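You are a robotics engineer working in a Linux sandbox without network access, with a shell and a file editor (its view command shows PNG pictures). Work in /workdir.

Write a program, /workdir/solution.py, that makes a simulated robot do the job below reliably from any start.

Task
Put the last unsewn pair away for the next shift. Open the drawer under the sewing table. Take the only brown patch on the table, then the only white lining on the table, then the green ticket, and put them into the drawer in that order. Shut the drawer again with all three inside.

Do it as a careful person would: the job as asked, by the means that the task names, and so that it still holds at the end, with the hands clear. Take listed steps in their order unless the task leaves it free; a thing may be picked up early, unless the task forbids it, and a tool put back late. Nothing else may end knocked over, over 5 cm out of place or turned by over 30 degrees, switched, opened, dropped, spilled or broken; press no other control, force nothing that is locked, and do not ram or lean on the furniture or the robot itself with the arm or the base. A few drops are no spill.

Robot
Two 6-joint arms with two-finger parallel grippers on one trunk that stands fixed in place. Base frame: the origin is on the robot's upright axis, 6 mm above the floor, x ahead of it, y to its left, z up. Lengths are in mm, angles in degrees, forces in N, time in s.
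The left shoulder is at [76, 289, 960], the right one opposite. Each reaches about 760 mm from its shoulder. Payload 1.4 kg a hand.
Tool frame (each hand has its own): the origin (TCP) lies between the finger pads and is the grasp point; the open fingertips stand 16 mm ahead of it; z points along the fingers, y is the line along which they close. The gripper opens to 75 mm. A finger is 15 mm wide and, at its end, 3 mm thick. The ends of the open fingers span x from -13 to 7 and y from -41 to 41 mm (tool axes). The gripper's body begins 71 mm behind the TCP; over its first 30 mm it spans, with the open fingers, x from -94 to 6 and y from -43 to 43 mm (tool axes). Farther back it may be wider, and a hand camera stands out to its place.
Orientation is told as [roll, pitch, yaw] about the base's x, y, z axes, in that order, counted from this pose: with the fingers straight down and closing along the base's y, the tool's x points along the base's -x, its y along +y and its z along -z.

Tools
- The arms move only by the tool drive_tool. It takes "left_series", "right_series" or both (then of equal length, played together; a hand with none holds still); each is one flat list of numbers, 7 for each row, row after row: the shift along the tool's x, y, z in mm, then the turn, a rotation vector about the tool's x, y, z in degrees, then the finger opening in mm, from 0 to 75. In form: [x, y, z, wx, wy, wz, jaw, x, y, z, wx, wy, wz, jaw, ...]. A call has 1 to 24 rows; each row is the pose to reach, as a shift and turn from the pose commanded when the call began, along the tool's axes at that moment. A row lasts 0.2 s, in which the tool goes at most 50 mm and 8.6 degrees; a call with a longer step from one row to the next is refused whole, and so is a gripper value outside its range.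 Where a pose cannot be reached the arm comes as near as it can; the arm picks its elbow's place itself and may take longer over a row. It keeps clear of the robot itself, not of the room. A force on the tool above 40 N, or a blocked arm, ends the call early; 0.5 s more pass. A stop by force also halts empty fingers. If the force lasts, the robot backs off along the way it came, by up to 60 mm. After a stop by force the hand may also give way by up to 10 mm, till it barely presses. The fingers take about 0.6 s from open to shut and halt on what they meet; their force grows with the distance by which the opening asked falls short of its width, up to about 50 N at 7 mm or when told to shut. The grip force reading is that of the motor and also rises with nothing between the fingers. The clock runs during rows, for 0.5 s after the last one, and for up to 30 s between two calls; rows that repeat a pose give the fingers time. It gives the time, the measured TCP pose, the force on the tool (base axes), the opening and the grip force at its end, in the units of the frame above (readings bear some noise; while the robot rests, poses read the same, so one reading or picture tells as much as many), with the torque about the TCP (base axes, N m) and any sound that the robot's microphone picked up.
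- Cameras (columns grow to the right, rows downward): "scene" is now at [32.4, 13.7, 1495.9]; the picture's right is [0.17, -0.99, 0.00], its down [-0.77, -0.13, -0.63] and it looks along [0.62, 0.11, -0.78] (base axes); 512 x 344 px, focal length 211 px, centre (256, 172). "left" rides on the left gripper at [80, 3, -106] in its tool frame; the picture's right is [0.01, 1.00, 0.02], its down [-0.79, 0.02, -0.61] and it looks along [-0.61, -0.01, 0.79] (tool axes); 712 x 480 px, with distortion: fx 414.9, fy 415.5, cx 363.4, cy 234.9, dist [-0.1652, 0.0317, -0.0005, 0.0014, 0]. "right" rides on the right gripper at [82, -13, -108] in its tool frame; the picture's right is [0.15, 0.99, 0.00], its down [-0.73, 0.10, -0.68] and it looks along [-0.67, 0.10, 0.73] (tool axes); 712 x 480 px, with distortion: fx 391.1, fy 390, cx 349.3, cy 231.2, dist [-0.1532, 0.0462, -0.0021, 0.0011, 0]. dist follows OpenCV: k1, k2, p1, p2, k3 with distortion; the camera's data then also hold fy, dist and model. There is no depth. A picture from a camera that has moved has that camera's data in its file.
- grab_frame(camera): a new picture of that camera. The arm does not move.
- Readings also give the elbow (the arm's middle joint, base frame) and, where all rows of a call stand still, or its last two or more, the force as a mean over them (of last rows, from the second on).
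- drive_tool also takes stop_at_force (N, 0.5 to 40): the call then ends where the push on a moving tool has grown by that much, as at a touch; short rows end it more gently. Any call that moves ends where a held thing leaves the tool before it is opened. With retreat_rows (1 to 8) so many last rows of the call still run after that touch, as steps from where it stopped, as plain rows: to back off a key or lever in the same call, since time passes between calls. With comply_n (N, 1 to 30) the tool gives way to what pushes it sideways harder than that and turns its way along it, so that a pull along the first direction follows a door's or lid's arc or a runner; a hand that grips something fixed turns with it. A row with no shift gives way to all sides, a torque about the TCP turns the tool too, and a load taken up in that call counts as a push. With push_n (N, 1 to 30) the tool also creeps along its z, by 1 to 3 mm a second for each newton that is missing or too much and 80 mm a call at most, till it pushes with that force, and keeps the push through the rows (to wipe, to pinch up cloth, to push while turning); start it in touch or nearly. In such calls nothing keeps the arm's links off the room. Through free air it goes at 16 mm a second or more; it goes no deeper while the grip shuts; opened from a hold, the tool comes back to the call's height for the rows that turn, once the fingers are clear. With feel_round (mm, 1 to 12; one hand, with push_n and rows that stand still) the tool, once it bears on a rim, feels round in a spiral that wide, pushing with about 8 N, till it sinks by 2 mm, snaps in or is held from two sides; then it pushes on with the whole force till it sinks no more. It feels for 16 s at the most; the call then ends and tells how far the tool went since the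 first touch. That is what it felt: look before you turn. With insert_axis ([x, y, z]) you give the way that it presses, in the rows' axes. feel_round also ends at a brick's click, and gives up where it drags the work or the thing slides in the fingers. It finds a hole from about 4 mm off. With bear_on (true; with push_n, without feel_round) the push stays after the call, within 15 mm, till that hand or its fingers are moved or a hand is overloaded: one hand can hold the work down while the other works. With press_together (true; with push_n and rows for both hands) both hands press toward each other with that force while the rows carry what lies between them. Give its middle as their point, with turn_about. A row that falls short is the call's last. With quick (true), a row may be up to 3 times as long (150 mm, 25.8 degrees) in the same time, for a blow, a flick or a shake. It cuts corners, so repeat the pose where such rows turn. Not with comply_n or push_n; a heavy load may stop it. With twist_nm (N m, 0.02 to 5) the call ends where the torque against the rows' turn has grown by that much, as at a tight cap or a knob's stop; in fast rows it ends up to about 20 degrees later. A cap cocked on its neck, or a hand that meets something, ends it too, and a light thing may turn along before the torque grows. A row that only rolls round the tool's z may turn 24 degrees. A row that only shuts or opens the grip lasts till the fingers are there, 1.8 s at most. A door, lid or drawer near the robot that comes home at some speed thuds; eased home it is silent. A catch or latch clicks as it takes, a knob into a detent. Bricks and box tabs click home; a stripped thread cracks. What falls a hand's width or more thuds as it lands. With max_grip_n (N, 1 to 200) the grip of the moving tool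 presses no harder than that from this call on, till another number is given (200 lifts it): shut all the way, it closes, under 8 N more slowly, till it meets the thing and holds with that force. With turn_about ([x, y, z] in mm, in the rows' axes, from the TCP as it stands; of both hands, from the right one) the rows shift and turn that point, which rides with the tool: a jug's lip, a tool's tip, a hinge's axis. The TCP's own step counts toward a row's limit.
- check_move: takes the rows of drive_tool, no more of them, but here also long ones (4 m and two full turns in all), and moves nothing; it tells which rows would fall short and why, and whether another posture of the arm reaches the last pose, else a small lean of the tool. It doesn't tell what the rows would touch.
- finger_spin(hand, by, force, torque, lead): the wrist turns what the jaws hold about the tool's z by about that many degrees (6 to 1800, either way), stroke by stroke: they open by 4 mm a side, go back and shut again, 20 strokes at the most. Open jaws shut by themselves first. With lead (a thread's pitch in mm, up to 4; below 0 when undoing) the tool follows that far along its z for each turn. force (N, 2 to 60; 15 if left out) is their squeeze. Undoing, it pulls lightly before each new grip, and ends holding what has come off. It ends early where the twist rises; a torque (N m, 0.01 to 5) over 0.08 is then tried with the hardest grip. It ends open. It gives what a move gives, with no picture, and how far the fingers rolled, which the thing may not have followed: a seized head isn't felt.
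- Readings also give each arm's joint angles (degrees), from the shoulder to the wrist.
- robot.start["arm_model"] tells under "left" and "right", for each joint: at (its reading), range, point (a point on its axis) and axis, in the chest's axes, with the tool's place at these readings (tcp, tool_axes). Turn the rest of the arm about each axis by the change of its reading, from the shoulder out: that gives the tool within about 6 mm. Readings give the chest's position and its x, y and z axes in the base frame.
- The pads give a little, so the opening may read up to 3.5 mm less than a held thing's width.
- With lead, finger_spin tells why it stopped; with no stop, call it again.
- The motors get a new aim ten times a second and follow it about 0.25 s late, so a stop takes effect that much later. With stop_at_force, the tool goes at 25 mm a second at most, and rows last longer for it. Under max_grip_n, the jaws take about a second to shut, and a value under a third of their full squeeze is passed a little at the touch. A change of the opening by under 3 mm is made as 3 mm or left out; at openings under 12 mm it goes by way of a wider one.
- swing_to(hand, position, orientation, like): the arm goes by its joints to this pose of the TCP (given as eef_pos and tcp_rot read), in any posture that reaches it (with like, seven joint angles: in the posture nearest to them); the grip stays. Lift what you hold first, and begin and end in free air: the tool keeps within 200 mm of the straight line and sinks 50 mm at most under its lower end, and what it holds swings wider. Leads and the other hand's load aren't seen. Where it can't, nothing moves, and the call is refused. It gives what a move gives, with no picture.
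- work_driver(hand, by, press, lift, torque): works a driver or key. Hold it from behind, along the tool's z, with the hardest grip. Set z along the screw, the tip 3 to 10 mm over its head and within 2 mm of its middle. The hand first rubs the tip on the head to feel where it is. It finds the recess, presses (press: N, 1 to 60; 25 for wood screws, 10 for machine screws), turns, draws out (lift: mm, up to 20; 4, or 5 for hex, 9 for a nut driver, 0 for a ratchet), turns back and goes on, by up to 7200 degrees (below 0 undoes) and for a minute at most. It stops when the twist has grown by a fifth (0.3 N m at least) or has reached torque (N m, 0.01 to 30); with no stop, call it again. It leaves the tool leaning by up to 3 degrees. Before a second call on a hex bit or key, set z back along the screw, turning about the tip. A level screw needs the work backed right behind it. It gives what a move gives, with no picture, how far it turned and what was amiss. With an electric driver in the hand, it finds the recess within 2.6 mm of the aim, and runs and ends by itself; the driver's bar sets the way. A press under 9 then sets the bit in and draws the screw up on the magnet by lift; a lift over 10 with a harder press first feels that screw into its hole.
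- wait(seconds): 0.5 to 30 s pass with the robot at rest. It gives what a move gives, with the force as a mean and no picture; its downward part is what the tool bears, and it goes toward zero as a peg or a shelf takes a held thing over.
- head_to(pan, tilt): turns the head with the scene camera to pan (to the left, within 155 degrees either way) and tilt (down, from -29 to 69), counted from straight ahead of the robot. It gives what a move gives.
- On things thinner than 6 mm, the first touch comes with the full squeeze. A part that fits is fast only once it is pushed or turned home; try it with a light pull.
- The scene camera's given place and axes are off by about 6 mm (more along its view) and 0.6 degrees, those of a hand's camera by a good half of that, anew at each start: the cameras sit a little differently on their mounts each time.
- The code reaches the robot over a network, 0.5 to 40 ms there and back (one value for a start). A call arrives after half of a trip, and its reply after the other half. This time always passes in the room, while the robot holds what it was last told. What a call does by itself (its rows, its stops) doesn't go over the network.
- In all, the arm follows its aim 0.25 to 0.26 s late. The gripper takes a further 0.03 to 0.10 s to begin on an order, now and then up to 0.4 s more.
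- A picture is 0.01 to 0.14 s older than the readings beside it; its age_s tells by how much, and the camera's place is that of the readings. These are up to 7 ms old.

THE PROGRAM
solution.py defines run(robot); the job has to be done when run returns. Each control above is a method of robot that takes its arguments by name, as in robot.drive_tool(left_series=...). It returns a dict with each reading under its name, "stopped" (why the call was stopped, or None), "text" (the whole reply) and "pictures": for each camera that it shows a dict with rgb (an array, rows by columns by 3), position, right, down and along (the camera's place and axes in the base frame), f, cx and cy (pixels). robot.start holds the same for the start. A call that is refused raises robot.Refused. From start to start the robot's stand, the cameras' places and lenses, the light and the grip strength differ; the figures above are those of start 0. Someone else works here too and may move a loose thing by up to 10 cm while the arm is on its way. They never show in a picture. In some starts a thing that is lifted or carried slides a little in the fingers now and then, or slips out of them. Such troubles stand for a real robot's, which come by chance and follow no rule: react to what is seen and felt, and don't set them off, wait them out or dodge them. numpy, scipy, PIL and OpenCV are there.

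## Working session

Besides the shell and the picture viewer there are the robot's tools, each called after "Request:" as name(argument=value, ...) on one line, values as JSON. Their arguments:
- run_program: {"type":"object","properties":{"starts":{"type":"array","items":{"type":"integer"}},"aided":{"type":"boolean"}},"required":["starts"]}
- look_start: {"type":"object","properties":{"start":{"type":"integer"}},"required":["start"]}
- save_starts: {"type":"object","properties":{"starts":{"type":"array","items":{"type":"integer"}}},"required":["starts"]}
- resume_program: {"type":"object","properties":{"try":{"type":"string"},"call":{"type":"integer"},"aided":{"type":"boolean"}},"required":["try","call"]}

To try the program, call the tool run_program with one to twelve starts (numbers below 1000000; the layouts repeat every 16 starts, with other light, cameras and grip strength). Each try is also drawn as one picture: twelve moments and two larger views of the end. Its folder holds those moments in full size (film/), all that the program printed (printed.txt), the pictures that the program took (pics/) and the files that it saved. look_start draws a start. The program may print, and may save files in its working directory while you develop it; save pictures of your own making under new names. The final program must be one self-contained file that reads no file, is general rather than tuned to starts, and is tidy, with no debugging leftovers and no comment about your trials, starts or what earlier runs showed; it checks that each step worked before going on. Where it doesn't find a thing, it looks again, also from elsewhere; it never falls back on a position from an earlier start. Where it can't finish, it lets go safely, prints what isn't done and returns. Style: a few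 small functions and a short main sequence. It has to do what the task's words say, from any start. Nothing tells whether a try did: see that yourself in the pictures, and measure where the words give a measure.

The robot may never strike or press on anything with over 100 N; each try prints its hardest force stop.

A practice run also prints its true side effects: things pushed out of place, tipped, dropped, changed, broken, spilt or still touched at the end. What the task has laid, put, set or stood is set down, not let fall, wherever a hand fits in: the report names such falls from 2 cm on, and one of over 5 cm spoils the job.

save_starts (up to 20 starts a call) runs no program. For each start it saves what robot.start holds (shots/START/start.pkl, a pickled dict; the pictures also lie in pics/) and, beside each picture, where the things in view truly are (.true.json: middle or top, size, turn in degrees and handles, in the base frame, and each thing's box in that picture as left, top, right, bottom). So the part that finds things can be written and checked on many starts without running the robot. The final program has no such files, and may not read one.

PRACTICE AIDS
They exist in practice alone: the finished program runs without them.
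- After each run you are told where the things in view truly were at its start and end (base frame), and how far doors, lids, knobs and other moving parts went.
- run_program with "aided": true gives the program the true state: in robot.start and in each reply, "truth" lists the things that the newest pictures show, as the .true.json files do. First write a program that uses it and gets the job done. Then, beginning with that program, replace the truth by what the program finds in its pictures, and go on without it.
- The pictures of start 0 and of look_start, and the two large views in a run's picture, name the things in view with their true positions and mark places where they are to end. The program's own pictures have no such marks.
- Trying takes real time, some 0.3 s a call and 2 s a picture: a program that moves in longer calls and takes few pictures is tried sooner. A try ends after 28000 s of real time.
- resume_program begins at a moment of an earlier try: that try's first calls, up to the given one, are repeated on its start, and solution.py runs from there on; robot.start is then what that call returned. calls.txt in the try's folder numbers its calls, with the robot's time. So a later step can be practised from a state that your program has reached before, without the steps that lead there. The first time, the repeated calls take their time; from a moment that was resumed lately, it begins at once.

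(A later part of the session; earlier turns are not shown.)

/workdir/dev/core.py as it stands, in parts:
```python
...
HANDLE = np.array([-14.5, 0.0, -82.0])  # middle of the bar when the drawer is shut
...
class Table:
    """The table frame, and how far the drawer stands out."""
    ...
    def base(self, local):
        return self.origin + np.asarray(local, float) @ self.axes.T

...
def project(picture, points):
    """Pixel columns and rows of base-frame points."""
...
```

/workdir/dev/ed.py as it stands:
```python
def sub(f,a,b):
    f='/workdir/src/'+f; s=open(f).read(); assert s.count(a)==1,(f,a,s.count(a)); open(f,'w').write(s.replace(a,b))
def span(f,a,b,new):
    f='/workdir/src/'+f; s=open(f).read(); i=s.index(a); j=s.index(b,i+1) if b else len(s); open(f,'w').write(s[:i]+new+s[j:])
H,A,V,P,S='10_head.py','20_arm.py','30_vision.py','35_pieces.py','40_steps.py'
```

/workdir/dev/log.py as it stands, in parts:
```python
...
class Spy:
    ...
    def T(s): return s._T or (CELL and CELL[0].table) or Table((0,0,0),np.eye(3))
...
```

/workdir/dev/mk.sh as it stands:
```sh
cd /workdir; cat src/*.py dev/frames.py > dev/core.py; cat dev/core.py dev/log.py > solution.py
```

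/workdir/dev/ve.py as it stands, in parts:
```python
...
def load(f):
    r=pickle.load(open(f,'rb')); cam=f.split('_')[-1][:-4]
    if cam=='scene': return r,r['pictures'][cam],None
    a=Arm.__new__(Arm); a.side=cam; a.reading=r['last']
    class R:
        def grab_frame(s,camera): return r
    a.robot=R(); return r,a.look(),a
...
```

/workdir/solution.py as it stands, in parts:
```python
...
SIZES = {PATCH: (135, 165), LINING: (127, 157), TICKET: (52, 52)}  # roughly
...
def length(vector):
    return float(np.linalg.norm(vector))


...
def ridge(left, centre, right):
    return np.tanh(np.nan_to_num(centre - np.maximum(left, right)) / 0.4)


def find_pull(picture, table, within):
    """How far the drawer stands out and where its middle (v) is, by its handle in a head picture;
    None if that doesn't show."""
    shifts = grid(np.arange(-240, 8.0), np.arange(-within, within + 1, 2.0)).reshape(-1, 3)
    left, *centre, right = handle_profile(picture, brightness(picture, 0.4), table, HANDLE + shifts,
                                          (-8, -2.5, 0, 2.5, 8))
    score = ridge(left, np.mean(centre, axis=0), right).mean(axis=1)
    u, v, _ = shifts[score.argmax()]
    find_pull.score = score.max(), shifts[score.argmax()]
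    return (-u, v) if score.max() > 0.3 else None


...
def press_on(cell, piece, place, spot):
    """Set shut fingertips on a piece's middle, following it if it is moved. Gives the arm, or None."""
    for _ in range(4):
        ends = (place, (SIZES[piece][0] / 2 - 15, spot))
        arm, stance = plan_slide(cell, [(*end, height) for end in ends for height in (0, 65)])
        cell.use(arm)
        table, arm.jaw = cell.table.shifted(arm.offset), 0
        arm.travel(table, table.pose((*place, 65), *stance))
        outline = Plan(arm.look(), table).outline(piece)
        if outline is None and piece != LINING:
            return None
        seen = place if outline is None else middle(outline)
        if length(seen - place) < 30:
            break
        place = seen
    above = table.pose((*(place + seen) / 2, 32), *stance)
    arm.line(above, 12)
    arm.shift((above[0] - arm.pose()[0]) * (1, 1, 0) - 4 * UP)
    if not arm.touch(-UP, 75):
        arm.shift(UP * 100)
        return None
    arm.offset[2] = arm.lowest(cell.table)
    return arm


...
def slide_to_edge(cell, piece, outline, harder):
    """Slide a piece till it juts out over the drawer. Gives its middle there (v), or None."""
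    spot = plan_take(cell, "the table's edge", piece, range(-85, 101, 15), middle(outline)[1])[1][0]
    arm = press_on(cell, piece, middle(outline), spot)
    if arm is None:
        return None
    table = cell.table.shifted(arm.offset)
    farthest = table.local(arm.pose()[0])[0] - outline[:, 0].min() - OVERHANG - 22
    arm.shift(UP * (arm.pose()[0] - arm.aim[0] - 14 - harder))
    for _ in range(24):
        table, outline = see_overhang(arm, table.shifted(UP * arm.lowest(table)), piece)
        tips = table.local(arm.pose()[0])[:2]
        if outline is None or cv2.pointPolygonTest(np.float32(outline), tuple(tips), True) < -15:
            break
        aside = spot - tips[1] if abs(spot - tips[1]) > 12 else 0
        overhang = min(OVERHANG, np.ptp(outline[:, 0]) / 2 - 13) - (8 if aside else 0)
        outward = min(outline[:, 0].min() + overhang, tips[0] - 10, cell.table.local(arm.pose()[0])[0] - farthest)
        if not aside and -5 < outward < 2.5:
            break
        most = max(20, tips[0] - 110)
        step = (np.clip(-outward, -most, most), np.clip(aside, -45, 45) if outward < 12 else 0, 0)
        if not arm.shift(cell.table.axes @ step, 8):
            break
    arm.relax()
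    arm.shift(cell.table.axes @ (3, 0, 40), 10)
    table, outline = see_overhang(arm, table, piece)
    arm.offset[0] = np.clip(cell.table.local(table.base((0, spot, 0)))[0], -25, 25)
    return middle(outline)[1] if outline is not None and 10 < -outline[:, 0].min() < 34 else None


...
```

```bash
cd /workdir && cat dev/lg.sh dev/dg.py; ls; ls runs* | head -30
```

```text
# lg.sh run from to : compact part of a log
awk -v a=$2 -v b=$3 '/^[0-9]/{n=$1} n>=a&&n<=b' /workdir/runs/$1/log.txt | grep -v ' PIC ' | sed -E 's/^([0-9]+) [0-9.]+ ([a-z_]*\/)*([a-z_]*\/[a-z_]*)/\1 \3/; s/    TRUE [a-z ]*/  T /; s/ +/ /g; s/\[ /[/g; s/ \]/]/g; s/([0-9])\.[0-9]?([] ])/\1\2/g' | cut -c1-${4:-130}
# digest of run logs
import sys,re,glob,numpy as np
def nums(s): return [np.array(x.split(),float) for x in re.findall(r'\[([^\]]*)\]',s)]
for a in sys.argv[1:]:
  for d in sorted(glob.glob('/workdir/runs/'+a+'*' if '_' not in a else '/workdir/runs/'+a)):
    L=open(d+'/log.txt').read().split('\n'); out=[]; last={}; cur=None; n=0
    for i,l in enumerate(L):
        m=re.match(r'(\d+) ',l)
        if m: n=m.group(1)
        m=re.match(r'    TRUE (brown|white|green)',l)
        if m:
            p=nums(l); k=m.group(1); last[k]=p
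        if '> choose' in l and 'edge' not in l:
            w=l.split(); k='H' if 'handle' in l else 'T' if 'rim' in l else 'S'
            out.append(('\n  ' if k!='T' else '')+f"{n}:{k}{'l' if ' left ' in l else 'r'}{','.join('%d'%x for x in nums(l)[0])}")
            if k=='T' and cur in last: out.append('over=%d'%-min(c[0] for c in last[cur][1:]))
        if '> in_drawer' in l:
            cur=l.split()[2]
            if 'True' in l: out.append(f'IN {cur}'+(f' {np.round(last[cur][0]).astype(int)}' if cur in last else ''))
        if '> find_handle' in l: out.append('h'+l.split()[2])
        if '> find_pull' in l and 'None' in l: out.append('pullNone')
        if 'NONE' in l: out.append(f'{n}:NONE')
        if '> crossing None' in l: out.append(f'{n}:noCross')
        if '> find_edge' in l and 'None' in l and any('take PIC' in x for x in L[i-2:i]): out.append(f'{n}:noEdge')
        if (' take/grip ' in l or 'grip_handle/grip' in l) and 'PIC' not in l: out.append('w'+l.split(' w ')[1].split()[0])
        if ' take/grip PIC' in l or ' lay/grip PIC' in l:
            m=re.search(r'top (\S+)',L[i+1]); out.append('top'+(m.group(1) if m else '?'))
        if ('!!' in l and not re.search(r'!! (stops so far: \d+, the hardest at \d+ N)?( ?heard: thud)?$',l)) or 'REFUSED' in l: out.append(f"{n}:!!{l.split()[2]} {l.split('!!')[-1][-110:]}")
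    print(d.split('/')[-1],*out)
dev
pics
runs
shots
solution.py
src
start0
002_start1
003_start6
004_start6
006_start6
007_start6
007_start7
008_start7
009_start0
009_start3
009_start6
009_start8
010_start0
010_start1
010_start2
010_start4
010_start5
010_start6
011_start0
011_start11
011_start12
011_start14
011_start3
011_start5
012_start100
012_start102
012_start103
012_start104
012_start105
012_start106
012_start108
```

```bash
cd /workdir && sh dev/lg.sh 013_start103 1 40 150
```

```text
1 survey/travel l [-63 416 395] aim [-1 -1 3] [89 -41 88] F [0 1 -2] w 74 0
2 park/travel l [115 858 398] aim [1 1 0] [57 28 -36] F [0 -2 -2] w 74 0
3 park/travel l [85 1035 404] aim [0 -2 3] [70 37 -60] F [3 6 9] w 74 0
4 survey/travel r [-271 126 396] aim [-1 1 2] [52 -19 23] F [-2 1 -6] w 74 0
5 park/travel r [-668 58 398] aim [0 0 0] [120 -30 139] F [3 -1 -1] w 74 0
 T 0.0
 > find_edge 1.17 8 0 [5 -7 -9]
 > find_edge 1.17 0 0 [5 -7 -9]
 > find_table 0.96 [5 -7 -9] [0 0 -0]
 T 0.0
 > find_edge 1.14 9 0 [6 -7 -9]
 > find_edge 1.14 0 0 [6 -7 -9]
 > find_table 0.96 [6 -7 -9] [0 0 -0]
 > find_pull 60 0.41 [-60 10 0]
 > choose the drawer's handle right [215 42 50 0 90] room 30
10 grip_handle/travel r [-291 -182 110] aim [0 2 -5] [57 -28 95] F [-1 4 0] w 46 0
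11 grip_handle/travel r [-112 16 -40] aim [-2 4 -4] [45 -1 90] F [-1 -2 2] w 46 0
 > find_handle 1.33 [42 8 13 1 0 2]
13 grip_handle/reach r [-46 10 -53] aim [1 1 -5] [42 0 90] F [-3 4 3] w 33 0
14 reach/shift r [-46 11 -60] aim [2 0 -3] [42 0 90] F [-2 0 1] w 33 0
 > find_handle 1.60 [9 -0 -3 -0 -0 -1]
16 grip_handle/reach r [-5 9 -84] aim [0 1 -6] [41 0 90] F [-3 3 2] w 33 0
17 reach/shift r [-6 11 -91] aim [1 0 -5] [42 0 90] F [-5 3 4] w 33 0
18 grip_handle/grip r [-3 10 -88] aim [-3 1 -8] [41 0 89] F [-2 1 3] w 9 60
19 open_drawer/move_drawer r [-146 6 -90] aim [-16 5 -1] [48 -2 88] F [10 -6 -5] w 9 60
20 open_drawer/move_drawer r [-162 6 -90] aim [-15 6 -1] [50 -2 88] F [8 -1 -1] w 9 60
21 move_drawer/relax r [-161 6 -90] aim [-1 -1 0] [50 -2 88] F [1 0 -1] w 9 60
22 move_drawer/grip r [-161 6 -91] aim [-1 -1 0] [50 -2 88] F [1 2 1] w 29 0
23 move_drawer/shift r [-194 7 -55] aim [0 0 3] [50 -2 88] F [2 -2 -5] w 29 0
24 park/travel r [-589 -93 302] aim [-2 1 4] [94 -38 120] F [1 0 -3] w 29 0
25 park/travel r [-668 55 397] aim [0 3 1] [120 -31 139] F [2 -1 -2] w 29 0
 T 153.2
 > find_pull 158 0.95 [-158 -10 0]
 > choose the drawer's handle right [215 60 60 0 90] room 30
27 grip_handle/travel r [-279 -97 70] aim [1 2 -6] [69 -14 96] F [-1 -2 3] w 45 0
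28 grip_handle/travel r [-190 18 -27] aim [1 3 -3] [68 -1 90] F [-3 5 2] w 45 0
 > find_handle 2.66 [-5 -0 2 -2 0 -0]
30 grip_handle/reach r [-183 1 -60] aim [-2 1 -4] [60 -1 90] F [-2 2 3] w 33 0
31 reach/shift r [-184 1 -63] aim [-3 3 -4] [60 -1 90] F [2 -1 3] w 33 0
 > find_handle 2.61 [2 -3 -1 -5 -0 -2]
33 grip_handle/reach r [-163 0 -98] aim [1 -1 -3] [60 0 90] F [-2 2 3] w 33 0
34 reach/shift r [-162 0 -102] aim [2 -1 -3] [60 0 90] F [-1 1 3] w 33 0
35 grip_handle/grip r [-157 -1 -98] aim [-4 0 -6] [59 0 89] F [-1 0 2] w 9 60
36 open_drawer/move_drawer r [-200 -3 -98] aim [-18 4 -3] [57 -1 88] F [8 -3 -8] w 9 60
37 open_drawer/move_drawer r [-216 -3 -99] aim [-21 4 -2] [59 -1 88] F [8 -2 -8] w 9 60
38 move_drawer/relax r [-214 -3 -99] aim [-2 -1 0] [59 -1 88] F [-1 2 0] w 9 60
39 move_drawer/grip r [-214 -3 -99] aim [-2 -1 0] [59 -1 88] F [0 0 0] w 30 0
40 move_drawer/shift r [-242 -3 -61] aim [0 0 5] [59 -1 88] F [3 -1 -3] w 30 0
```

```bash
cd /workdir && grep -h -B3 "find_pull" runs/01[123]*/log.txt | grep -E "find_pull|TRUE drawer" | head -0; for d in runs/01[123]*; do echo -n "$(basename $d) "; awk '/TRUE drawer/{t=$3} /find_pull/{printf "%d>%s(%s) ", t,$3,$4}' $d/log.txt; echo; done; cat dev/vf.py
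```

```text
011_start0 0>-2.0(0.93) 213>212.0(0.95) 213>212.0(0.95) 213>212.0(0.95) 213>212.0(0.95) 213>212.0(0.95) 213>212.0(0.95) 213>212.0(0.94) 0>-2.0(0.94) 
011_start11 37>38.0(0.98) 210>210.0(0.83) 210>210.0(0.84) 210>210.0(0.84) 210>210.0(0.83) 210>210.0(0.84) 210>210.0(0.82) 210>210.0(0.83) 0>2.0(0.88) 
011_start12 0>None(0.13) 0>2.0(0.83) 203>206.0(0.86) 203>206.0(0.86) 203>206.0(0.86) 203>205.0(0.85) 203>205.0(0.86) 203>206.0(0.86) 203>205.0(0.85) 0>2.0(0.84) 
011_start14 43>42.0(0.89) 168>171.0(0.93) 168>171.0(0.92) 168>171.0(0.93) 168>171.0(0.92) 168>171.0(0.93) 168>171.0(0.93) 168>171.0(0.93) 168>171.0(0.93) 168>171.0(0.92) 0>1.0(0.85) 
011_start3 33>32.0(0.91) 213>214.0(0.53) 213>214.0(0.54) 213>214.0(0.56) 213>214.0(0.55) 213>214.0(0.53) 213>214.0(0.55) 213>214.0(0.56) 0>0.0(0.65) 
011_start5 44>47.0(0.97) 211>215.0(0.92) 211>215.0(0.92) 211>216.0(0.91) 211>215.0(0.92) 211>215.0(0.92) 211>215.0(0.91) 211>215.0(0.91) 0>4.0(0.85) 
012_start100 37>(np.float64(38.0),(np.float64(8.0))) 206>(np.float64(206.0),(np.float64(0.0))) 206>(np.float64(206.0),(np.float64(0.0))) 206>(np.float64(206.0),(np.float64(0.0))) 206>(np.float64(206.0),(np.float64(0.0))) 206>(np.float64(206.0),(np.float64(0.0))) 206>(np.float64(206.0),(np.float64(0.0))) 206>(np.float64(206.0),(np.float64(0.0))) 
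012_start102 36>(np.float64(38.0),(np.float64(-6.0))) 198>(np.float64(202.0),(np.float64(-2.0))) 198>(np.float64(202.0),(np.float64(-2.0))) 198>(np.float64(202.0),(np.float64(0.0))) 198>(np.float64(202.0),(np.float64(-2.0))) 
012_start103 0>(np.float64(-0.0),(np.float64(0.0))) 206>(np.float64(213.0),(np.float64(0.0))) 206>(np.float64(213.0),(np.float64(0.0))) 206>(np.float64(213.0),(np.float64(0.0))) 206>(np.float64(213.0),(np.float64(0.0))) 206>(np.float64(213.0),(np.float64(0.0))) 
012_start104 0>(np.float64(2.0),(np.float64(-4.0))) 176>(np.float64(177.0),(np.float64(-2.0))) 176>(np.float64(177.0),(np.float64(-2.0))) 176>(np.float64(177.0),(np.float64(-2.0))) 176>(np.float64(177.0),(np.float64(-2.0))) 176>(np.float64(177.0),(np.float64(-2.0))) 176>(np.float64(177.0),(np.float64(-2.0))) 176>(np.float64(177.0),(np.float64(-2.0))) 0>(np.float64(2.0),(np.float64(-2.0))) 
012_start105 37>(np.float64(38.0),(np.float64(-4.0))) 206>(np.float64(206.0),(np.float64(-2.0))) 206>(np.float64(206.0),(np.float64(-2.0))) 206>(np.float64(206.0),(np.float64(-2.0))) 206>(np.float64(206.0),(np.float64(-2.0))) 206>(np.float64(206.0),(np.float64(-2.0))) 206>(np.float64(206.0),(np.float64(-2.0))) 206>(np.float64(207.0),(np.float64(-2.0))) 1>(np.float64(4.0),(np.float64(0.0))) 
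012_start106 39>(np.float64(36.0),(np.float64(0.0))) 203>(np.float64(201.0),(np.float64(-2.0))) 203>(np.float64(201.0),(np.float64(-2.0))) 203>(np.float64(201.0),(np.float64(-2.0))) 203>(np.float64(201.0),(np.float64(-2.0))) 
012_start108 0>(np.float64(2.0),(np.float64(12.0))) 198>(np.float64(200.0),(np.float64(-2.0))) 198>(np.float64(200.0),(np.float64(-2.0))) 198>(np.float64(200.0),(np.float64(-2.0))) 198>(np.float64(200.0),(np.float64(-2.0))) 
012_start109 25>(np.float64(25.0),(np.float64(-2.0))) 211>None(0.14) 211>None(0.15) 211>None(0.16) 211>None(0.16) 211>None(0.14) 211>None(0.13) 211>None(0.15) 0>(np.float64(-0.0),(np.float64(2.0))) 
012_start110 43>(np.float64(44.0),(np.float64(2.0))) 179>(np.float64(181.0),(np.float64(0.0))) 179>(np.float64(181.0),(np.float64(0.0))) 179>(np.float64(181.0),(np.float64(0.0))) 179>(np.float64(181.0),(np.float64(0.0))) 179>(np.float64(181.0),(np.float64(0.0))) 179>(np.float64(181.0),(np.float64(0.0))) 179>(np.float64(181.0),(np.float64(0.0))) 0>(np.float64(1.0),(np.float64(2.0))) 
012_start111 41>(np.float64(41.0),(np.float64(8.0))) 194>(np.float64(194.0),(np.float64(-2.0))) 194>(np.float64(194.0),(np.float64(-2.0))) 194>(np.float64(194.0),(np.float64(-2.0))) 194>(np.float64(194.0),(np.float64(-2.0))) 194>(np.float64(194.0),(np.float64(-2.0))) 194>(np.float64(194.0),(np.float64(-2.0))) 194>(np.float64(194.0),(np.float64(-2.0))) 0>(np.float64(1.0),(np.float64(0.0))) 
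012_start97 38>(np.float64(39.0),(np.float64(2.0))) 214>(np.float64(213.0),(np.float64(-2.0))) 214>(np.float64(213.0),(np.float64(-2.0))) 214>(np.float64(213.0),(np.float64(-2.0))) 214>(np.float64(213.0),(np.float64(0.0))) 214>(np.float64(213.0),(np.float64(0.0))) 214>(np.float64(213.0),(np.float64(-2.0))) 214>(np.float64(213.0),(np.float64(0.0))) 0>(np.float64(2.0),(np.float64(0.0))) 
012_start98 40>(np.float64(41.0),(np.float64(-6.0))) 206>(np.float64(207.0),(np.float64(0.0))) 206>(np.float64(207.0),(np.float64(0.0))) 206>(np.float64(207.0),(np.float64(0.0))) 206>(np.float64(207.0),(np.float64(0.0))) 206>(np.float64(207.0),(np.float64(0.0))) 206>(np.float64(207.0),(np.float64(0.0))) 206>(np.float64(207.0),(np.float64(0.0))) 0>(np.float64(2.0),(np.float64(0.0))) 
013_start100 37>37.0(0.97) 207>207.0(0.89) 207>207.0(0.89) 207>207.0(0.88) 207>207.0(0.88) 207>207.0(0.88) 207>207.0(0.89) 207>207.0(0.88) 0>1.0(0.90) 
013_start102 36>38.0(0.95) 203>206.0(0.91) 203>206.0(0.91) 203>206.0(0.91) 203>206.0(0.91) 203>206.0(0.91) 203>206.0(0.91) 203>206.0(0.91) 0>1.0(0.91) 
013_start103 0>60.0(0.41) 153>158.0(0.95) 208>215.0(0.92) 208>215.0(0.92) 208>215.0(0.92) 208>215.0(0.92) 208>215.0(0.92) 208>215.0(0.92) 208>215.0(0.93) 0>3.0(0.40) 
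013_start105 37>38.0(0.99) 206>206.0(0.86) 206>206.0(0.86) 206>207.0(0.84) 206>206.0(0.85) 206>207.0(0.86) 206>207.0(0.86) 206>206.0(0.85) 0>2.0(0.90) 
013_start106 39>38.0(0.98) 207>205.0(0.98) 207>205.0(0.99) 207>205.0(0.99) 207>205.0(0.99) 207>205.0(0.98) 207>205.0(0.99) 207>205.0(0.98) 0>1.0(0.87) 
013_start108 0>1.0(0.92) 201>202.0(0.88) 201>202.0(0.88) 201>202.0(0.88) 201>202.0(0.88) 201>202.0(0.88) 201>202.0(0.89) 201>202.0(0.89) 0>1.0(0.93) 
013_start111 41>41.0(0.95) 193>193.0(0.95) 193>193.0(0.95) 193>193.0(0.95) 193>193.0(0.95) 193>193.0(0.95) 193>193.0(0.95) 193>193.0(0.95) 0>1.0(0.88) 
013_start6 36>40.0(0.98) 197>203.0(0.95) 197>203.0(0.94) 197>203.0(0.94) 197>203.0(0.94) 197>203.0(0.95) 197>203.0(0.94) 197>203.0(0.94) 0>3.0(0.90) 
# vf.py cols width run:n,n ... : show stored frames
from ve import *
ims=[]
for a in sys.argv[3:]:
    d,ns=a.split(':')
    for n in ns.split(','):
        r,p,arm=load(glob.glob(f'/workdir/runs/{d}/f{int(n):03d}_*')[0]); im=base(p); cv2.putText(im,f'{d[4:]} {n}',(4,24),0,.8,(0,160,255),2); ims.append(im)
sheet(ims,int(sys.argv[1]),int(sys.argv[2]))
```

```bash
cd /workdir/dev && ls ../runs/013_start103 | grep scene; ls ../runs/012_start103 | grep scene | head -3; cat > z.py <<'E'
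import pickle,sys,cv2,numpy as np
exec(open('core.py').read())
ims=[]
for f in sys.argv[1:]:
    r=pickle.load(open('/workdir/runs/'+f,'rb')); p=r['pictures']['scene']; T=Table(*r['T'])
    c,ro=project(p,T.base(HANDLE-(30,0,0))[None]); c=int(c[0]);ro=int(ro[0])
    im=cv2.copyMakeBorder(p['rgb'],60,60,60,60,0)[ro+20:ro+100,c+10:c+110]
    ims.append(cv2.resize(im,None,fx=5,fy=5,interpolation=cv2.INTER_CUBIC))
cv2.imwrite('o.png',np.hstack(ims)[...,::-1])
E
python3 z.py 013_start103/f009_scene.pkl 012_start103/$(ls ../runs/012_start103 | grep scene | sed -n 2p)
```

```text
f007_scene.pkl
f009_scene.pkl
f026_scene.pkl
f043_scene.pkl
f044_scene.pkl
f097_scene.pkl
f098_scene.pkl
f191_scene.pkl
f192_scene.pkl
f253_scene.pkl
f274_scene.pkl
f007_scene.pkl
f009_scene.pkl
f027_scene.pkl
```

View /workdir/dev/o.png

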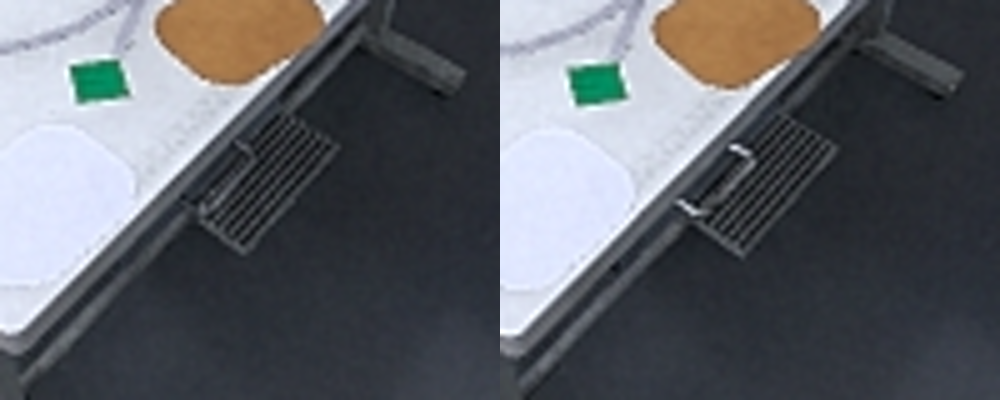

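```bash
cd /workdir/dev && cat > e.py <<'E'
from ed import *
sub(V,"""    score = ridge(left, np.mean(centre, axis=0), right).mean(axis=1)
    u, v, _""","""    surprise = np.tanh(np.linalg.norm(shifts + (table.pulled, 0, 0), axis=1) / 50) ** 2
    score = ridge(left, np.mean(centre, axis=0), right).mean(axis=1) - 0.2 * surprise
    u, v, _""")
sub(S,"if not aside and -5 < outward < 2.5:","if not aside and -0.45 * overhang < outward < 2.5:")
sub(S,"if length(seen - place) < 30:","if length(seen - place) < 20 + SIZES[piece][0] / 5:")
E
python3 e.py && sh mk.sh && python3 -c "import ast;ast.parse(open('/workdir/solution.py').read())"
```

```text
(no output)
```

Request:
run_program(starts=[200,201,202,203,204,205,206,207])

```text
start 200: the program ran to its end; ended at 366 s after 228 calls; force stops 0; side effects: none; picture: runs/014_start200/film.png
truly, at the start (base frame, mm): table drawer middle [636.0, -51.0, 668.0], slid to 0.0 (shut 0.0, open 230.0); brown patch middle [541.0, -170.0, 765.0], its own corners [[499.0, -92.0, 765.0], [472.0, -225.0, 765.0], [582.0, -247.0, 765.0], [609.0, -114.0, 765.0]], 100% lying open; white lining middle [549.0, 120.0, 764.0], its own corners [[498.0, 189.0, 764.0], [491.0, 57.0, 764.0], [605.0, 57.0, 764.0], [606.0, 183.0, 764.0]], 100% lying open; green bundle ticket middle [601.0, -19.0, 764.0], its own corners [[597.0, 17.0, 764.0], [563.0, -23.0, 764.0], [604.0, -54.0, 764.0], [638.0, -15.0, 764.0]], 100% lying open; main tension knob middle [585.0, -385.0, 874.0], turned to 0.0 degrees (shut -180.0, open 180.0); grey tie strip middle [659.0, -62.0, 766.0], its own corners [[601.0, -56.0, 765.0], [719.0, 41.0, 765.0], [729.0, 32.0, 765.0], [614.0, -51.0, 765.0]], 100% lying open; needle bar middle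 [654.0, -341.0, 840.0], slid to 0.0 (shut -1.0, open 32.0); bobbin slide plate middle [654.0, -301.0, 765.0], slid to 0.0 (shut 0.0, open 50.0); foot pressure knob middle [676.0, -338.0, 1036.0], turned to 0.0 degrees (shut -180.0, open 180.0); presser foot middle [666.0, -341.0, 805.0], slid to 12.0 (shut 0.0, open 12.0); feed dog middle [654.0, -341.0, 762.0], slid to 0.0 (shut -5.0, open 5.0); foot lifter lever middle [733.0, -349.0, 879.0], turned to 80.0 degrees (shut 0.0, open 80.0)
truly, at the end (base frame, mm): table drawer middle [636.0, -51.0, 668.0], slid to 0.0 (shut 0.0, open 230.0); brown patch middle [621.0, -55.0, 661.0], its own corners [[575.0, 19.0, 669.0], [557.0, -115.0, 664.0], [668.0, -129.0, 657.0], [685.0, 5.0, 657.0]], 100% lying open; white lining middle [617.0, -56.0, 663.0], its own corners [[557.0, 3.0, 673.0], [570.0, -127.0, 665.0], [682.0, -109.0, 658.0], [663.0, 15.0, 658.0]], 100% lying open; green bundle ticket middle [606.0, -71.0, 667.0], its own corners [[590.0, -39.0, 667.0], [574.0, -86.0, 678.0], [620.0, -103.0, 665.0], [639.0, -54.0, 661.0]], 100% lying open
truly, parts that move: table drawer slides from 0 (shut) to 230 (open) mm: 0 at the start, 0 to 175.6 on the way, 0 at the end; main tension knob turns from -180 (shut) to 180 (open) degrees: 0 at the start, 0 to 0 on the way, 0 at the end; needle bar slides from -1 (shut) to 32 (open) mm: 0 at the start, 0 to 0 on the way, 0 at the end; bobbin slide plate slides from 0 (shut) to 50 (open) mm: 0 at the start, 0 to 0 on the way, 0 at the end; foot pressure knob turns from -180 (shut) to 180 (open) degrees: 0 at the start, 0 to 0 on the way, 0 at the end; presser foot slides from 0 (shut) to 12 (open) mm: 12 at the start, 12 to 12 on the way, 12 at the end; feed dog slides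 from -5 (shut) to 5 (open) mm: 0 at the start, 0 to 0 on the way, 0 at the end; foot lifter lever turns from 0 (shut) to 80 (open) degrees: 80 at the start, 80 to 80 on the way, 80 at the end
The patch, the lining and the ticket lie in the shut drawer.

start 201: the program ran to its end; ended at 411 s after 258 calls; force stops 0; side effects: none; picture: runs/014_start201/film.png
truly, at the start (base frame, mm): table drawer middle [512.0, 48.0, 657.0], slid to 37.6 (shut 0.0, open 230.0); brown patch middle [561.0, -75.0, 754.0], its own corners [[476.0, -54.0, 754.0], [556.0, -163.0, 754.0], [647.0, -96.0, 754.0], [566.0, 13.0, 754.0]], 100% lying open; white lining middle [352.0, 126.0, 753.0], its own corners [[267.0, 134.0, 753.0], [360.0, 41.0, 753.0], [436.0, 125.0, 753.0], [344.0, 211.0, 753.0]], 100% lying open; green bundle ticket middle [490.0, 71.0, 753.0], its own corners [[461.0, 92.0, 753.0], [468.0, 41.0, 753.0], [518.0, 50.0, 753.0], [512.0, 102.0, 753.0]], 100% lying open; grey tie strip middle [561.0, 85.0, 755.0], its own corners [[518.0, 46.0, 754.0], [525.0, 200.0, 754.0], [539.0, 200.0, 754.0], [522.0, 59.0, 754.0]], 100% lying open; silver bobbin middle [361.0, 32.0, 650.0], turned -43.0 degrees; silver bobbin middle [390.0, 5.0, 650.0], turned -13.0 degrees; silver bobbin middle [419.0, -22.0, 650.0], turned 17.0 degrees; white tailor chalk middle [492.0, -75.0, 648.0], turned -43.0 degrees
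truly, at the end (base frame, mm): table drawer middle [537.0, 76.0, 657.0], slid to 0.0 (shut 0.0, open 230.0); brown patch middle [532.0, 68.0, 650.0], its own corners [[449.0, 97.0, 653.0], [519.0, -19.0, 653.0], [615.0, 39.0, 646.0], [545.0, 155.0, 646.0]], 100% lying open; white lining middle [559.0, 41.0, 651.0], its own corners [[475.0, 40.0, 659.0], [577.0, -42.0, 650.0], [643.0, 50.0, 645.0], [541.0, 124.0, 647.0]], 100% lying open; green bundle ticket middle [552.0, 57.0, 652.0], its own corners [[525.0, 80.0, 651.0], [528.0, 29.0, 658.0], [579.0, 34.0, 652.0], [576.0, 86.0, 648.0]], 100% lying open
truly, parts that move: table drawer slides from 0 (shut) to 230 (open) mm: 37.6 at the start, -0 to 199.7 on the way, 0 at the end; main tension knob turns from -180 (shut) to 180 (open) degrees: 0 at the start, 0 to 0 on the way, 0 at the end; upper tension knob turns from -180 (shut) to 180 (open) degrees: -0 at the start, -0 to -0 on the way, -0 at the end; bobbin slide plate slides from 0 (shut) to 50 (open) mm: 0 at the start, 0 to 0 on the way, 0 at the end; feed dog slides from -5 (shut) to 5 (open) mm: 0 at the start, 0 to 0 on the way, 0 at the end; presser foot slides from 0 (shut) to 12 (open) mm: 12 at the start, 12 to 12 on the way, 12 at the end; needle bar slides from -1 (shut) to 32 (open) mm: 0 at the start, 0 to 0 on the way, 0 at the end; foot lifter lever turns from 0 (shut) to 80 (open) degrees: 80 at the start, 80 to 80 on the way, 80 at the end
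The patch, the lining and the ticket lie in the shut drawer.

start 202: the program ran to its end; ended at 333 s after 225 calls; force stops 0; side effects: none; picture: runs/014_start202/film.png
truly, at the start (base frame, mm): table drawer middle [661.0, -28.0, 655.0], slid to 39.0 (shut 0.0, open 230.0); brown patch middle [603.0, -147.0, 752.0], its own corners [[562.0, -68.0, 752.0], [533.0, -201.0, 752.0], [643.0, -225.0, 752.0], [672.0, -92.0, 752.0]], 100% lying open; white lining middle [616.0, 143.0, 751.0], its own corners [[567.0, 212.0, 751.0], [557.0, 81.0, 751.0], [671.0, 79.0, 751.0], [675.0, 205.0, 751.0]], 100% lying open; green bundle ticket middle [666.0, 3.0, 751.0], its own corners [[663.0, 39.0, 751.0], [628.0, 0.0, 751.0], [669.0, -32.0, 751.0], [703.0, 7.0, 751.0]], 100% lying open; upper tension knob middle [638.0, -368.0, 976.0], turned to -0.0 degrees (shut -180.0, open 180.0); silver bobbin middle [550.0, 75.0, 648.0], turned -92.0 degrees; silver bobbin middle [549.0, 35.0, 648.0], turned -62.0 degrees; gold bobbin middle [595.0, 74.0, 648.0], turned -92.0 degrees; main tension knob middle [643.0, -362.0, 860.0], turned to 0.0 degrees (shut -180.0, open 180.0); silver bobbin middle [548.0, -5.0, 648.0], turned -32.0 degrees; gold bobbin middle [594.0, 34.0, 648.0], turned -72.0 degrees; stitch length dial middle [635.0, -628.0, 891.0], turned to -30.0 degrees (shut -90.0, open 90.0); gold bobbin middle [593.0, -6.0, 648.0], turned -52.0 degrees; screwdriver cord middle [565.0, -641.0, 750.0]; black screwdriver middle [586.0, -619.0, 758.0], turned 60.0 degrees
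truly, at the end (base frame, mm): table drawer middle [700.0, -29.0, 655.0], slid to 0.0 (shut 0.0, open 230.0); brown patch middle [689.0, -4.0, 647.0], its own corners [[649.0, 74.0, 653.0], [620.0, -58.0, 651.0], [730.0, -82.0, 644.0], [758.0, 51.0, 644.0]], 100% lying open; white lining middle [675.0, -48.0, 649.0], its own corners [[608.0, 1.0, 660.0], [639.0, -124.0, 649.0], [748.0, -91.0, 643.0], [710.0, 29.0, 645.0]], 100% lying open; green bundle ticket middle [685.0, -36.0, 650.0], its own corners [[687.0, -1.0, 648.0], [647.0, -35.0, 652.0], [683.0, -72.0, 651.0], [722.0, -38.0, 648.0]], 100% lying open
truly, parts that move: table drawer slides from 0 (shut) to 230 (open) mm: 39 at the start, -0 to 210.3 on the way, 0 at the end; upper tension knob turns from -180 (shut) to 180 (open) degrees: -0 at the start, -0 to -0 on the way, -0 at the end; main tension knob turns from -180 (shut) to 180 (open) degrees: 0 at the start, 0 to 0 on the way, 0 at the end; stitch length dial turns from -90 (shut) to 90 (open) degrees: -30 at the start, -30 to -30 on the way, -30 at the end; bobbin slide plate slides from 0 (shut) to 50 (open) mm: 0 at the start, 0 to 0 on the way, 0 at the end; feed dog slides from -5 (shut) to 5 (open) mm: 0 at the start, 0 to 0 on the way, 0 at the end; foot pressure knob turns from -180 (shut) to 180 (open) degrees: 0 at the start, 0 to 0 on the way, 0 at the end; needle bar slides from -1 (shut) to 32 (open) mm: 0 at the start, 0 to 0 on the way, 0 at the end
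The patch, the lining and the ticket lie in the shut drawer.

start 203: the program ran to its end; ended at 64 s after 37 calls; force stops 0; side effects: none; picture: runs/014_start203/film.png
truly, at the start (base frame, mm): table drawer middle [513.0, 12.0, 659.0], slid to 37.7 (shut 0.0, open 230.0); brown patch middle [556.0, -113.0, 756.0], its own corners [[472.0, -88.0, 756.0], [547.0, -200.0, 756.0], [641.0, -138.0, 756.0], [566.0, -25.0, 756.0]], 100% lying open; white lining middle [358.0, 98.0, 756.0], its own corners [[274.0, 111.0, 756.0], [361.0, 13.0, 756.0], [442.0, 93.0, 756.0], [354.0, 183.0, 756.0]], 100% lying open; green bundle ticket middle [493.0, 37.0, 755.0], its own corners [[465.0, 59.0, 755.0], [469.0, 7.0, 755.0], [520.0, 14.0, 755.0], [516.0, 66.0, 755.0]], 100% lying open; grey tie strip middle [565.0, 47.0, 757.0], its own corners [[519.0, 10.0, 756.0], [535.0, 163.0, 756.0], [548.0, 163.0, 756.0], [524.0, 23.0, 756.0]], 100% lying open; silver bobbin middle [362.0, 5.0, 653.0], turned -46.0 degrees; silver bobbin middle [390.0, -24.0, 653.0], turned -16.0 degrees; silver bobbin middle [417.0, -53.0, 653.0], turned 14.0 degrees; white tailor chalk middle [487.0, -110.0, 651.0], turned -46.0 degrees
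truly, at the end (base frame, mm): table drawer middle [389.0, -108.0, 659.0], slid to 210.8 (shut 0.0, open 230.0); brown patch middle [556.0, -113.0, 756.0], its own corners [[472.0, -88.0, 756.0], [547.0, -200.0, 756.0], [641.0, -138.0, 756.0], [566.0, -25.0, 756.0]], 100% lying open; drawer under the table top [363.0, -133.0, 647.0], turned -46.0 degrees; white lining middle [358.0, 98.0, 756.0], its own corners [[274.0, 111.0, 756.0], [361.0, 13.0, 756.0], [442.0, 93.0, 756.0], [354.0, 183.0, 756.0]], 100% lying open; green bundle ticket middle [493.0, 37.0, 755.0], its own corners [[465.0, 59.0, 755.0], [469.0, 7.0, 755.0], [520.0, 14.0, 755.0], [516.0, 66.0, 755.0]], 100% lying open; silver bobbin middle [293.0, -174.0, 653.0], turned 14.0 degrees; white tailor chalk middle [363.0, -231.0, 651.0], turned -46.0 degrees; silver bobbin middle [265.0, -145.0, 653.0], turned -16.0 degrees; gold bobbin middle [326.0, -142.0, 653.0], turned -6.0 degrees; silver bobbin middle [238.0, -116.0, 653.0], turned -46.0 degrees; gold bobbin middle [298.0, -113.0, 653.0], turned -26.0 degrees; blue tailor chalk middle [409.0, -185.0, 651.0], turned -6.0 degrees; gold bobbin middle [270.0, -85.0, 653.0], turned -46.0 degrees; hex key middle [344.0, -82.0, 649.0], turned -46.0 degrees
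truly, parts that move: table drawer slides from 0 (shut) to 230 (open) mm: 37.7 at the start, 37.7 to 210.8 on the way, 210.8 at the end; bobbin slide plate slides from 0 (shut) to 50 (open) mm: 0 at the start, 0 to 0 on the way, 0 at the end; presser foot slides from 0 (shut) to 12 (open) mm: 12 at the start, 12 to 12 on the way, 12 at the end; foot pressure knob turns from -180 (shut) to 180 (open) degrees: 0 at the start, 0 to 0 on the way, 0 at the end; needle bar slides from -1 (shut) to 32 (open) mm: 0 at the start, 0 to 0 on the way, 0 at the end
Could not open the drawer: the right arm was stopped on its way.
Could not open the drawer: the right arm was stopped on its way.
Could not open the drawer: the right arm was stopped on its way.
Not done: open the drawer, put the brown patch in, put the white lining in, put the green ticket in, shut the drawer.

start 204: the program ran to its end; ended at 321 s after 220 calls; force stops 0; side effects: none; picture: runs/014_start204/film.png
truly, at the start (base frame, mm): table drawer middle [409.0, 478.0, 659.0], slid to 0.0 (shut 0.0, open 230.0); brown patch middle [526.0, 380.0, 755.0], its own corners [[448.0, 340.0, 755.0], [580.0, 311.0, 755.0], [604.0, 420.0, 755.0], [472.0, 450.0, 755.0]], 100% lying open; white lining middle [237.0, 393.0, 755.0], its own corners [[167.0, 344.0, 755.0], [298.0, 334.0, 755.0], [301.0, 448.0, 755.0], [175.0, 452.0, 755.0]], 100% lying open; green bundle ticket middle [376.0, 443.0, 755.0], its own corners [[341.0, 440.0, 755.0], [380.0, 406.0, 755.0], [412.0, 446.0, 755.0], [373.0, 480.0, 755.0]], 100% lying open; grey tie strip middle [421.0, 500.0, 756.0], its own corners [[414.0, 442.0, 755.0], [319.0, 563.0, 755.0], [329.0, 573.0, 755.0], [409.0, 455.0, 755.0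]], 100% lying open; foot pressure knob middle [697.0, 512.0, 1026.0], turned to 0.0 degrees (shut -180.0, open 180.0); needle bar middle [700.0, 490.0, 831.0], slid to 0.0 (shut -1.0, open 32.0); bobbin slide plate middle [659.0, 491.0, 756.0], slid to 0.0 (shut 0.0, open 50.0); presser foot middle [700.0, 502.0, 796.0], slid to 12.0 (shut 0.0, open 12.0); main tension knob middle [742.0, 420.0, 864.0], turned to 0.0 degrees (shut -180.0, open 180.0)
truly, at the end (base frame, mm): table drawer middle [409.0, 478.0, 659.0], slid to 0.0 (shut 0.0, open 230.0); brown patch middle [392.0, 462.0, 652.0], its own corners [[317.0, 417.0, 659.0], [450.0, 396.0, 655.0], [468.0, 507.0, 648.0], [334.0, 527.0, 647.0]], 100% lying open; drawer under the table top [408.0, 442.0, 647.0], turned -2.0 degrees; white lining middle [440.0, 461.0, 653.0], its own corners [[376.0, 406.0, 662.0], [507.0, 409.0, 651.0], [498.0, 522.0, 647.0], [372.0, 513.0, 648.0]], 100% lying open; green bundle ticket middle [419.0, 472.0, 653.0], its own corners [[385.0, 465.0, 654.0], [427.0, 435.0, 657.0], [454.0, 478.0, 652.0], [412.0, 509.0, 650.0]], 100% lying open
truly, parts that move: table drawer slides from 0 (shut) to 230 (open) mm: 0 at the start, 0 to 200.9 on the way, 0 at the end; foot pressure knob turns from -180 (shut) to 180 (open) degrees: 0 at the start, 0 to 0 on the way, 0 at the end; needle bar slides from -1 (shut) to 32 (open) mm: 0 at the start, 0 to 0 on the way, 0 at the end; bobbin slide plate slides from 0 (shut) to 50 (open) mm: 0 at the start, 0 to 0 on the way, 0 at the end; presser foot slides from 0 (shut) to 12 (open) mm: 12 at the start, 12 to 12 on the way, 12 at the end; main tension knob turns from -180 (shut) to 180 (open) degrees: 0 at the start, 0 to 0 on the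 way, 0 at the end; feed dog slides from -5 (shut) to 5 (open) mm: 0 at the start, 0 to 0 on the way, 0 at the end; foot lifter lever turns from 0 (shut) to 80 (open) degrees: 80 at the start, 80 to 80 on the way, 80 at the end
The patch, the lining and the ticket lie in the shut drawer.

start 205: the program ran to its end; ended at 536 s after 307 calls; force stops 0; side effects: none; picture: runs/014_start205/film.png
truly, at the start (base frame, mm): table drawer middle [589.0, -104.0, 668.0], slid to 25.3 (shut 0.0, open 230.0); brown patch middle [457.0, -146.0, 764.0], its own corners [[477.0, -61.0, 764.0], [369.0, -142.0, 764.0], [437.0, -232.0, 764.0], [545.0, -151.0, 765.0]], 100% lying open; white lining middle [656.0, 65.0, 764.0], its own corners [[664.0, 149.0, 764.0], [571.0, 56.0, 764.0], [656.0, -20.0, 764.0], [740.0, 73.0, 764.0]], 100% lying open; green bundle ticket middle [602.0, -74.0, 764.0], its own corners [[623.0, -45.0, 764.0], [572.0, -52.0, 764.0], [582.0, -102.0, 764.0], [633.0, -95.0, 764.0]], 100% lying open; upper tension knob middle [339.0, -337.0, 989.0], turned to -0.0 degrees (shut -180.0, open 180.0); main tension knob middle [347.0, -336.0, 873.0], turned to 0.0 degrees (shut -180.0, open 180.0); needle bar middle [427.0, -349.0, 840.0], slid to 0.0 (shut -1.0, open 32.0); presser foot middle [436.0, -358.0, 805.0], slid to 12.0 (shut 0.0, open 12.0); bobbin slide plate middle [455.0, -320.0, 765.0], slid to 0.0 (shut 0.0, open 50.0); feed dog middle [427.0, -349.0, 762.0], slid to 0.0 (shut -5.0, open 5.0); white tailor chalk middle [465.0, -85.0, 659.0], turned -132.0 degrees; grey tie strip middle [617.0, -145.0, 766.0], its own corners [[577.0, -102.0, 764.0], [731.0, -108.0, 764.0], [732.0, -122.0, 764.0], [591.0, -106.0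, 764.0]], 100% lying open; silver bobbin middle [518.0, -12.0, 661.0], turned -72.0 degrees; silver bobbin middle [545.0, 17.0, 661.0], turned -102.0 degrees; silver bobbin middle [571.0, 47.0, 661.0], turned -132.0 degrees; stitch length dial middle [168.0, -532.0, 904.0], turned to -30.0 degrees (shut -90.0, open 90.0)
truly, at the end (base frame, mm): table drawer middle [607.0, -121.0, 668.0], slid to 0.1 (shut 0.0, open 230.0); brown patch middle [575.0, -72.0, 663.0], its own corners [[624.0, 1.0, 668.0], [495.0, -37.0, 662.0], [526.0, -144.0, 664.0], [655.0, -106.0, 656.0]], 100% lying open; drawer under the table top [580.0, -97.0, 656.0], turned -132.0 degrees; white lining middle [552.0, -86.0, 665.0], its own corners [[588.0, -10.0, 670.0], [471.0, -64.0, 664.0], [522.0, -165.0, 663.0], [633.0, -108.0, 660.0]], 100% lying open; green bundle ticket middle [572.0, -125.0, 663.0], its own corners [[590.0, -95.0, 663.0], [540.0, -106.0, 666.0], [553.0, -156.0, 663.0], [604.0, -145.0, 660.0]], 100% lying open; slower key middle [116.0, -561.0, 978.0], slid to -0.0 (shut 0.0, open 2.0); faster key middle [97.0, -581.0, 978.0], slid to -0.0 (shut 0.0, open 2.0); counter reset key middle [78.0, -602.0, 978.0], slid to -0.0 (shut 0.0, open 2.0); lamp key middle [78.0, -602.0, 942.0], slid to -0.0 (shut 0.0, open 2.0); winder latch middle [287.0, -519.0, 1026.0], turned to 0.0 degrees (shut 0.0, open 22.0); handwheel middle [140.0, -665.0, 960.0], turned to -0.0 degrees (shut 0.0, open 360.0); gold bobbin middle [301.0, -500.0, 1028.0], turned -132.0 degrees; upper tension knob middle [339.0, -337.0, 989.0], turned to -0.0 degrees (shut -180.0, open 180.0); screwdriver cord middle [144.0, -495.0, 766.0]; foot pressure knob middle [445.0, -362.0, 1035.0], turned to 0.0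 degrees (shut -180.0, open 180.0); paint brush middle [65.0, -703.0, 772.0], turned -50.0 degrees
truly, parts that move: table drawer slides from 0 (shut) to 230 (open) mm: 25.3 at the start, -0 to 213.6 on the way, 0.1 at the end; upper tension knob turns from -180 (shut) to 180 (open) degrees: -0 at the start, -0 to -0 on the way, -0 at the end; main tension knob turns from -180 (shut) to 180 (open) degrees: 0 at the start, 0 to 0 on the way, 0 at the end; needle bar slides from -1 (shut) to 32 (open) mm: 0 at the start, 0 to 0 on the way, 0 at the end; presser foot slides from 0 (shut) to 12 (open) mm: 12 at the start, 12 to 12 on the way, 12 at the end; bobbin slide plate slides from 0 (shut) to 50 (open) mm: 0 at the start, 0 to 0 on the way, 0 at the end; feed dog slides from -5 (shut) to 5 (open) mm: 0 at the start, 0 to 0 on the way, 0 at the end; stitch length dial turns from -90 (shut) to 90 (open) degrees: -30 at the start, -30 to -30 on the way, -30 at the end
Could not put the white lining in: the white lining was not found.
The patch, the lining and the ticket lie in the shut drawer.

start 206: the program ran to its end; ended at 523 s after 324 calls; force stops 0; side effects: none; picture: runs/014_start206/film.png
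truly, at the start (base frame, mm): table drawer middle [603.0, -137.0, 668.0], slid to 43.0 (shut 0.0, open 230.0); brown patch middle [555.0, -258.0, 764.0], its own corners [[510.0, -182.0, 764.0], [488.0, -316.0, 764.0], [599.0, -334.0, 764.0], [621.0, -200.0, 764.0]], 100% lying open; white lining middle [552.0, 32.0, 764.0], its own corners [[499.0, 98.0, 764.0], [497.0, -33.0, 764.0], [610.0, -29.0, 764.0], [607.0, 97.0, 764.0]], 100% lying open; green bundle ticket middle [609.0, -105.0, 764.0], its own corners [[604.0, -70.0, 764.0], [572.0, -110.0, 764.0], [614.0, -140.0, 764.0], [646.0, -99.0, 764.0]], 100% lying open; silver bobbin middle [488.0, -120.0, 661.0], turned -29.0 degrees; white tailor chalk middle [500.0, -209.0, 659.0], turned -89.0 degrees; silver bobbin middle [487.0, -80.0, 661.0], turned -59.0 degrees; silver bobbin middle [486.0, -40.0, 661.0], turned -89.0 degrees; gold bobbin middle [533.0, -119.0, 661.0], turned -49.0 degrees; gold bobbin middle [532.0, -79.0, 661.0], turned -69.0 degrees; gold bobbin middle [531.0, -39.0, 661.0], turned -89.0 degrees
truly, at the end (base frame, mm): table drawer middle [646.0, -136.0, 668.0], slid to 0.0 (shut 0.0, open 230.0); brown patch middle [649.0, -145.0, 659.0], its own corners [[629.0, -60.0, 658.0], [569.0, -182.0, 660.0], [670.0, -231.0, 657.0], [730.0, -109.0, 656.0]], 100% lying open; white lining middle [638.0, -157.0, 661.0], its own corners [[582.0, -94.0, 667.0], [587.0, -225.0, 666.0], [699.0, -215.0, 657.0], [689.0, -89.0, 657.0]], 100% lying open; green bundle ticket middle [626.0, -152.0, 664.0], its own corners [[596.0, -134.0, 666.0], [607.0, -185.0, 666.0], [656.0, -171.0, 661.0], [645.0, -120.0, 661.0]], 100% lying open
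truly, parts that move: table drawer slides from 0 (shut) to 230 (open) mm: 43 at the start, -0 to 183.9 on the way, 0 at the end; main tension knob turns from -180 (shut) to 180 (open) degrees: 0 at the start, 0 to 0 on the way, 0 at the end; upper tension knob turns from -180 (shut) to 180 (open) degrees: -0 at the start, -0 to -0 on the way, -0 at the end; needle bar slides from -1 (shut) to 32 (open) mm: 0 at the start, 0 to 0 on the way, 0 at the end; bobbin slide plate slides from 0 (shut) to 50 (open) mm: 0 at the start, 0 to 0 on the way, 0 at the end; presser foot slides from 0 (shut) to 12 (open) mm: 12 at the start, 12 to 12 on the way, 12 at the end; foot pressure knob turns from -180 (shut) to 180 (open) degrees: 0 at the start, 0 to 0 on the way, 0 at the end; stitch length dial turns from -90 (shut) to 90 (open) degrees: -30 at the start, -30 to -30 on the way, -30 at the end
Could not put the white lining in: the white lining was not found.
The patch, the lining and the ticket lie in the shut drawer.

start 207: the program ran to its end; ended at 336 s after 228 calls; force stops 0; side effects: none; picture: runs/014_start207/film.png
truly, at the start (base frame, mm): table drawer middle [616.0, -157.0, 663.0], slid to 41.0 (shut 0.0, open 230.0); brown patch middle [558.0, -275.0, 760.0], its own corners [[519.0, -196.0, 760.0], [488.0, -328.0, 760.0], [597.0, -354.0, 760.0], [628.0, -222.0, 760.0]], 100% lying open; white lining middle [575.0, 15.0, 759.0], its own corners [[527.0, 85.0, 759.0], [516.0, -46.0, 759.0], [629.0, -50.0, 759.0], [635.0, 75.0, 759.0]], 100% lying open; green bundle ticket middle [623.0, -126.0, 759.0], its own corners [[621.0, -90.0, 759.0], [586.0, -129.0, 759.0], [626.0, -161.0, 759.0], [661.0, -123.0, 759.0]], 100%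 lying open; white tailor chalk middle [509.0, -222.0, 654.0], turned -92.0 degrees; upper tension knob middle [590.0, -496.0, 984.0], turned to -0.0 degrees (shut -180.0, open 180.0); silver bobbin middle [503.0, -132.0, 656.0], turned -32.0 degrees; main tension knob middle [595.0, -491.0, 868.0], turned to 0.0 degrees (shut -180.0, open 180.0); silver bobbin middle [505.0, -92.0, 656.0], turned -62.0 degrees; gold bobbin middle [548.0, -134.0, 656.0], turned -52.0 degrees; silver bobbin middle [507.0, -52.0, 656.0], turned -92.0 degrees; gold bobbin middle [550.0, -94.0, 656.0], turned -72.0 degrees; grey tie strip middle [680.0, -171.0, 761.0], its own corners [[622.0, -163.0, 760.0], [744.0, -70.0, 759.0], [753.0, -80.0, 759.0], [635.0, -158.0, 759.0]], 100% lying open; foot pressure knob middle [687.0, -448.0, 1030.0], turned to 0.0 degrees (shut -180.0, open 180.0); needle bar middle [666.0, -450.0, 835.0], slid to 0.0 (shut -1.0, open 32.0); gold bobbin middle [552.0, -54.0, 656.0], turned -92.0 degrees
truly, at the end (base frame, mm): table drawer middle [657.0, -159.0, 663.0], slid to -0.0 (shut 0.0, open 230.0); brown patch middle [659.0, -161.0, 655.0], its own corners [[618.0, -83.0, 657.0], [591.0, -216.0, 661.0], [700.0, -238.0, 652.0], [727.0, -106.0, 652.0]], 100% lying open; drawer under the table top [621.0, -157.0, 651.0], turned -92.0 degrees; green bundle ticket middle [635.0, -162.0, 659.0], its own corners [[624.0, -128.0, 660.0], [600.0, -174.0, 662.0], [647.0, -195.0, 657.0], [671.0, -150.0, 656.0]], 100% lying open
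truly, parts that move: table drawer slides from 0 (shut) to 230 (open) mm: 41 at the start, -0 to 196.2 on the way, -0 at the end; upper tension knob turns from -180 (shut) to 180 (open) degrees: -0 at the start, -0 to -0 on the way, -0 at the end; main tension knob turns from -180 (shut) to 180 (open) degrees: 0 at the start, 0 to 0 on the way, 0 at the end; foot pressure knob turns from -180 (shut) to 180 (open) degrees: 0 at the start, 0 to 0 on the way, 0 at the end; needle bar slides from -1 (shut) to 32 (open) mm: 0 at the start, 0 to 0 on the way, 0 at the end; bobbin slide plate slides from 0 (shut) to 50 (open) mm: 0 at the start, 0 to 0 on the way, 0 at the end; presser foot slides from 0 (shut) to 12 (open) mm: 12 at the start, 12 to 12 on the way, 12 at the end; foot lifter lever turns from 0 (shut) to 80 (open) degrees: 80 at the start, 80 to 80 on the way, 80 at the end
The patch, the lining and the ticket lie in the shut drawer.
```

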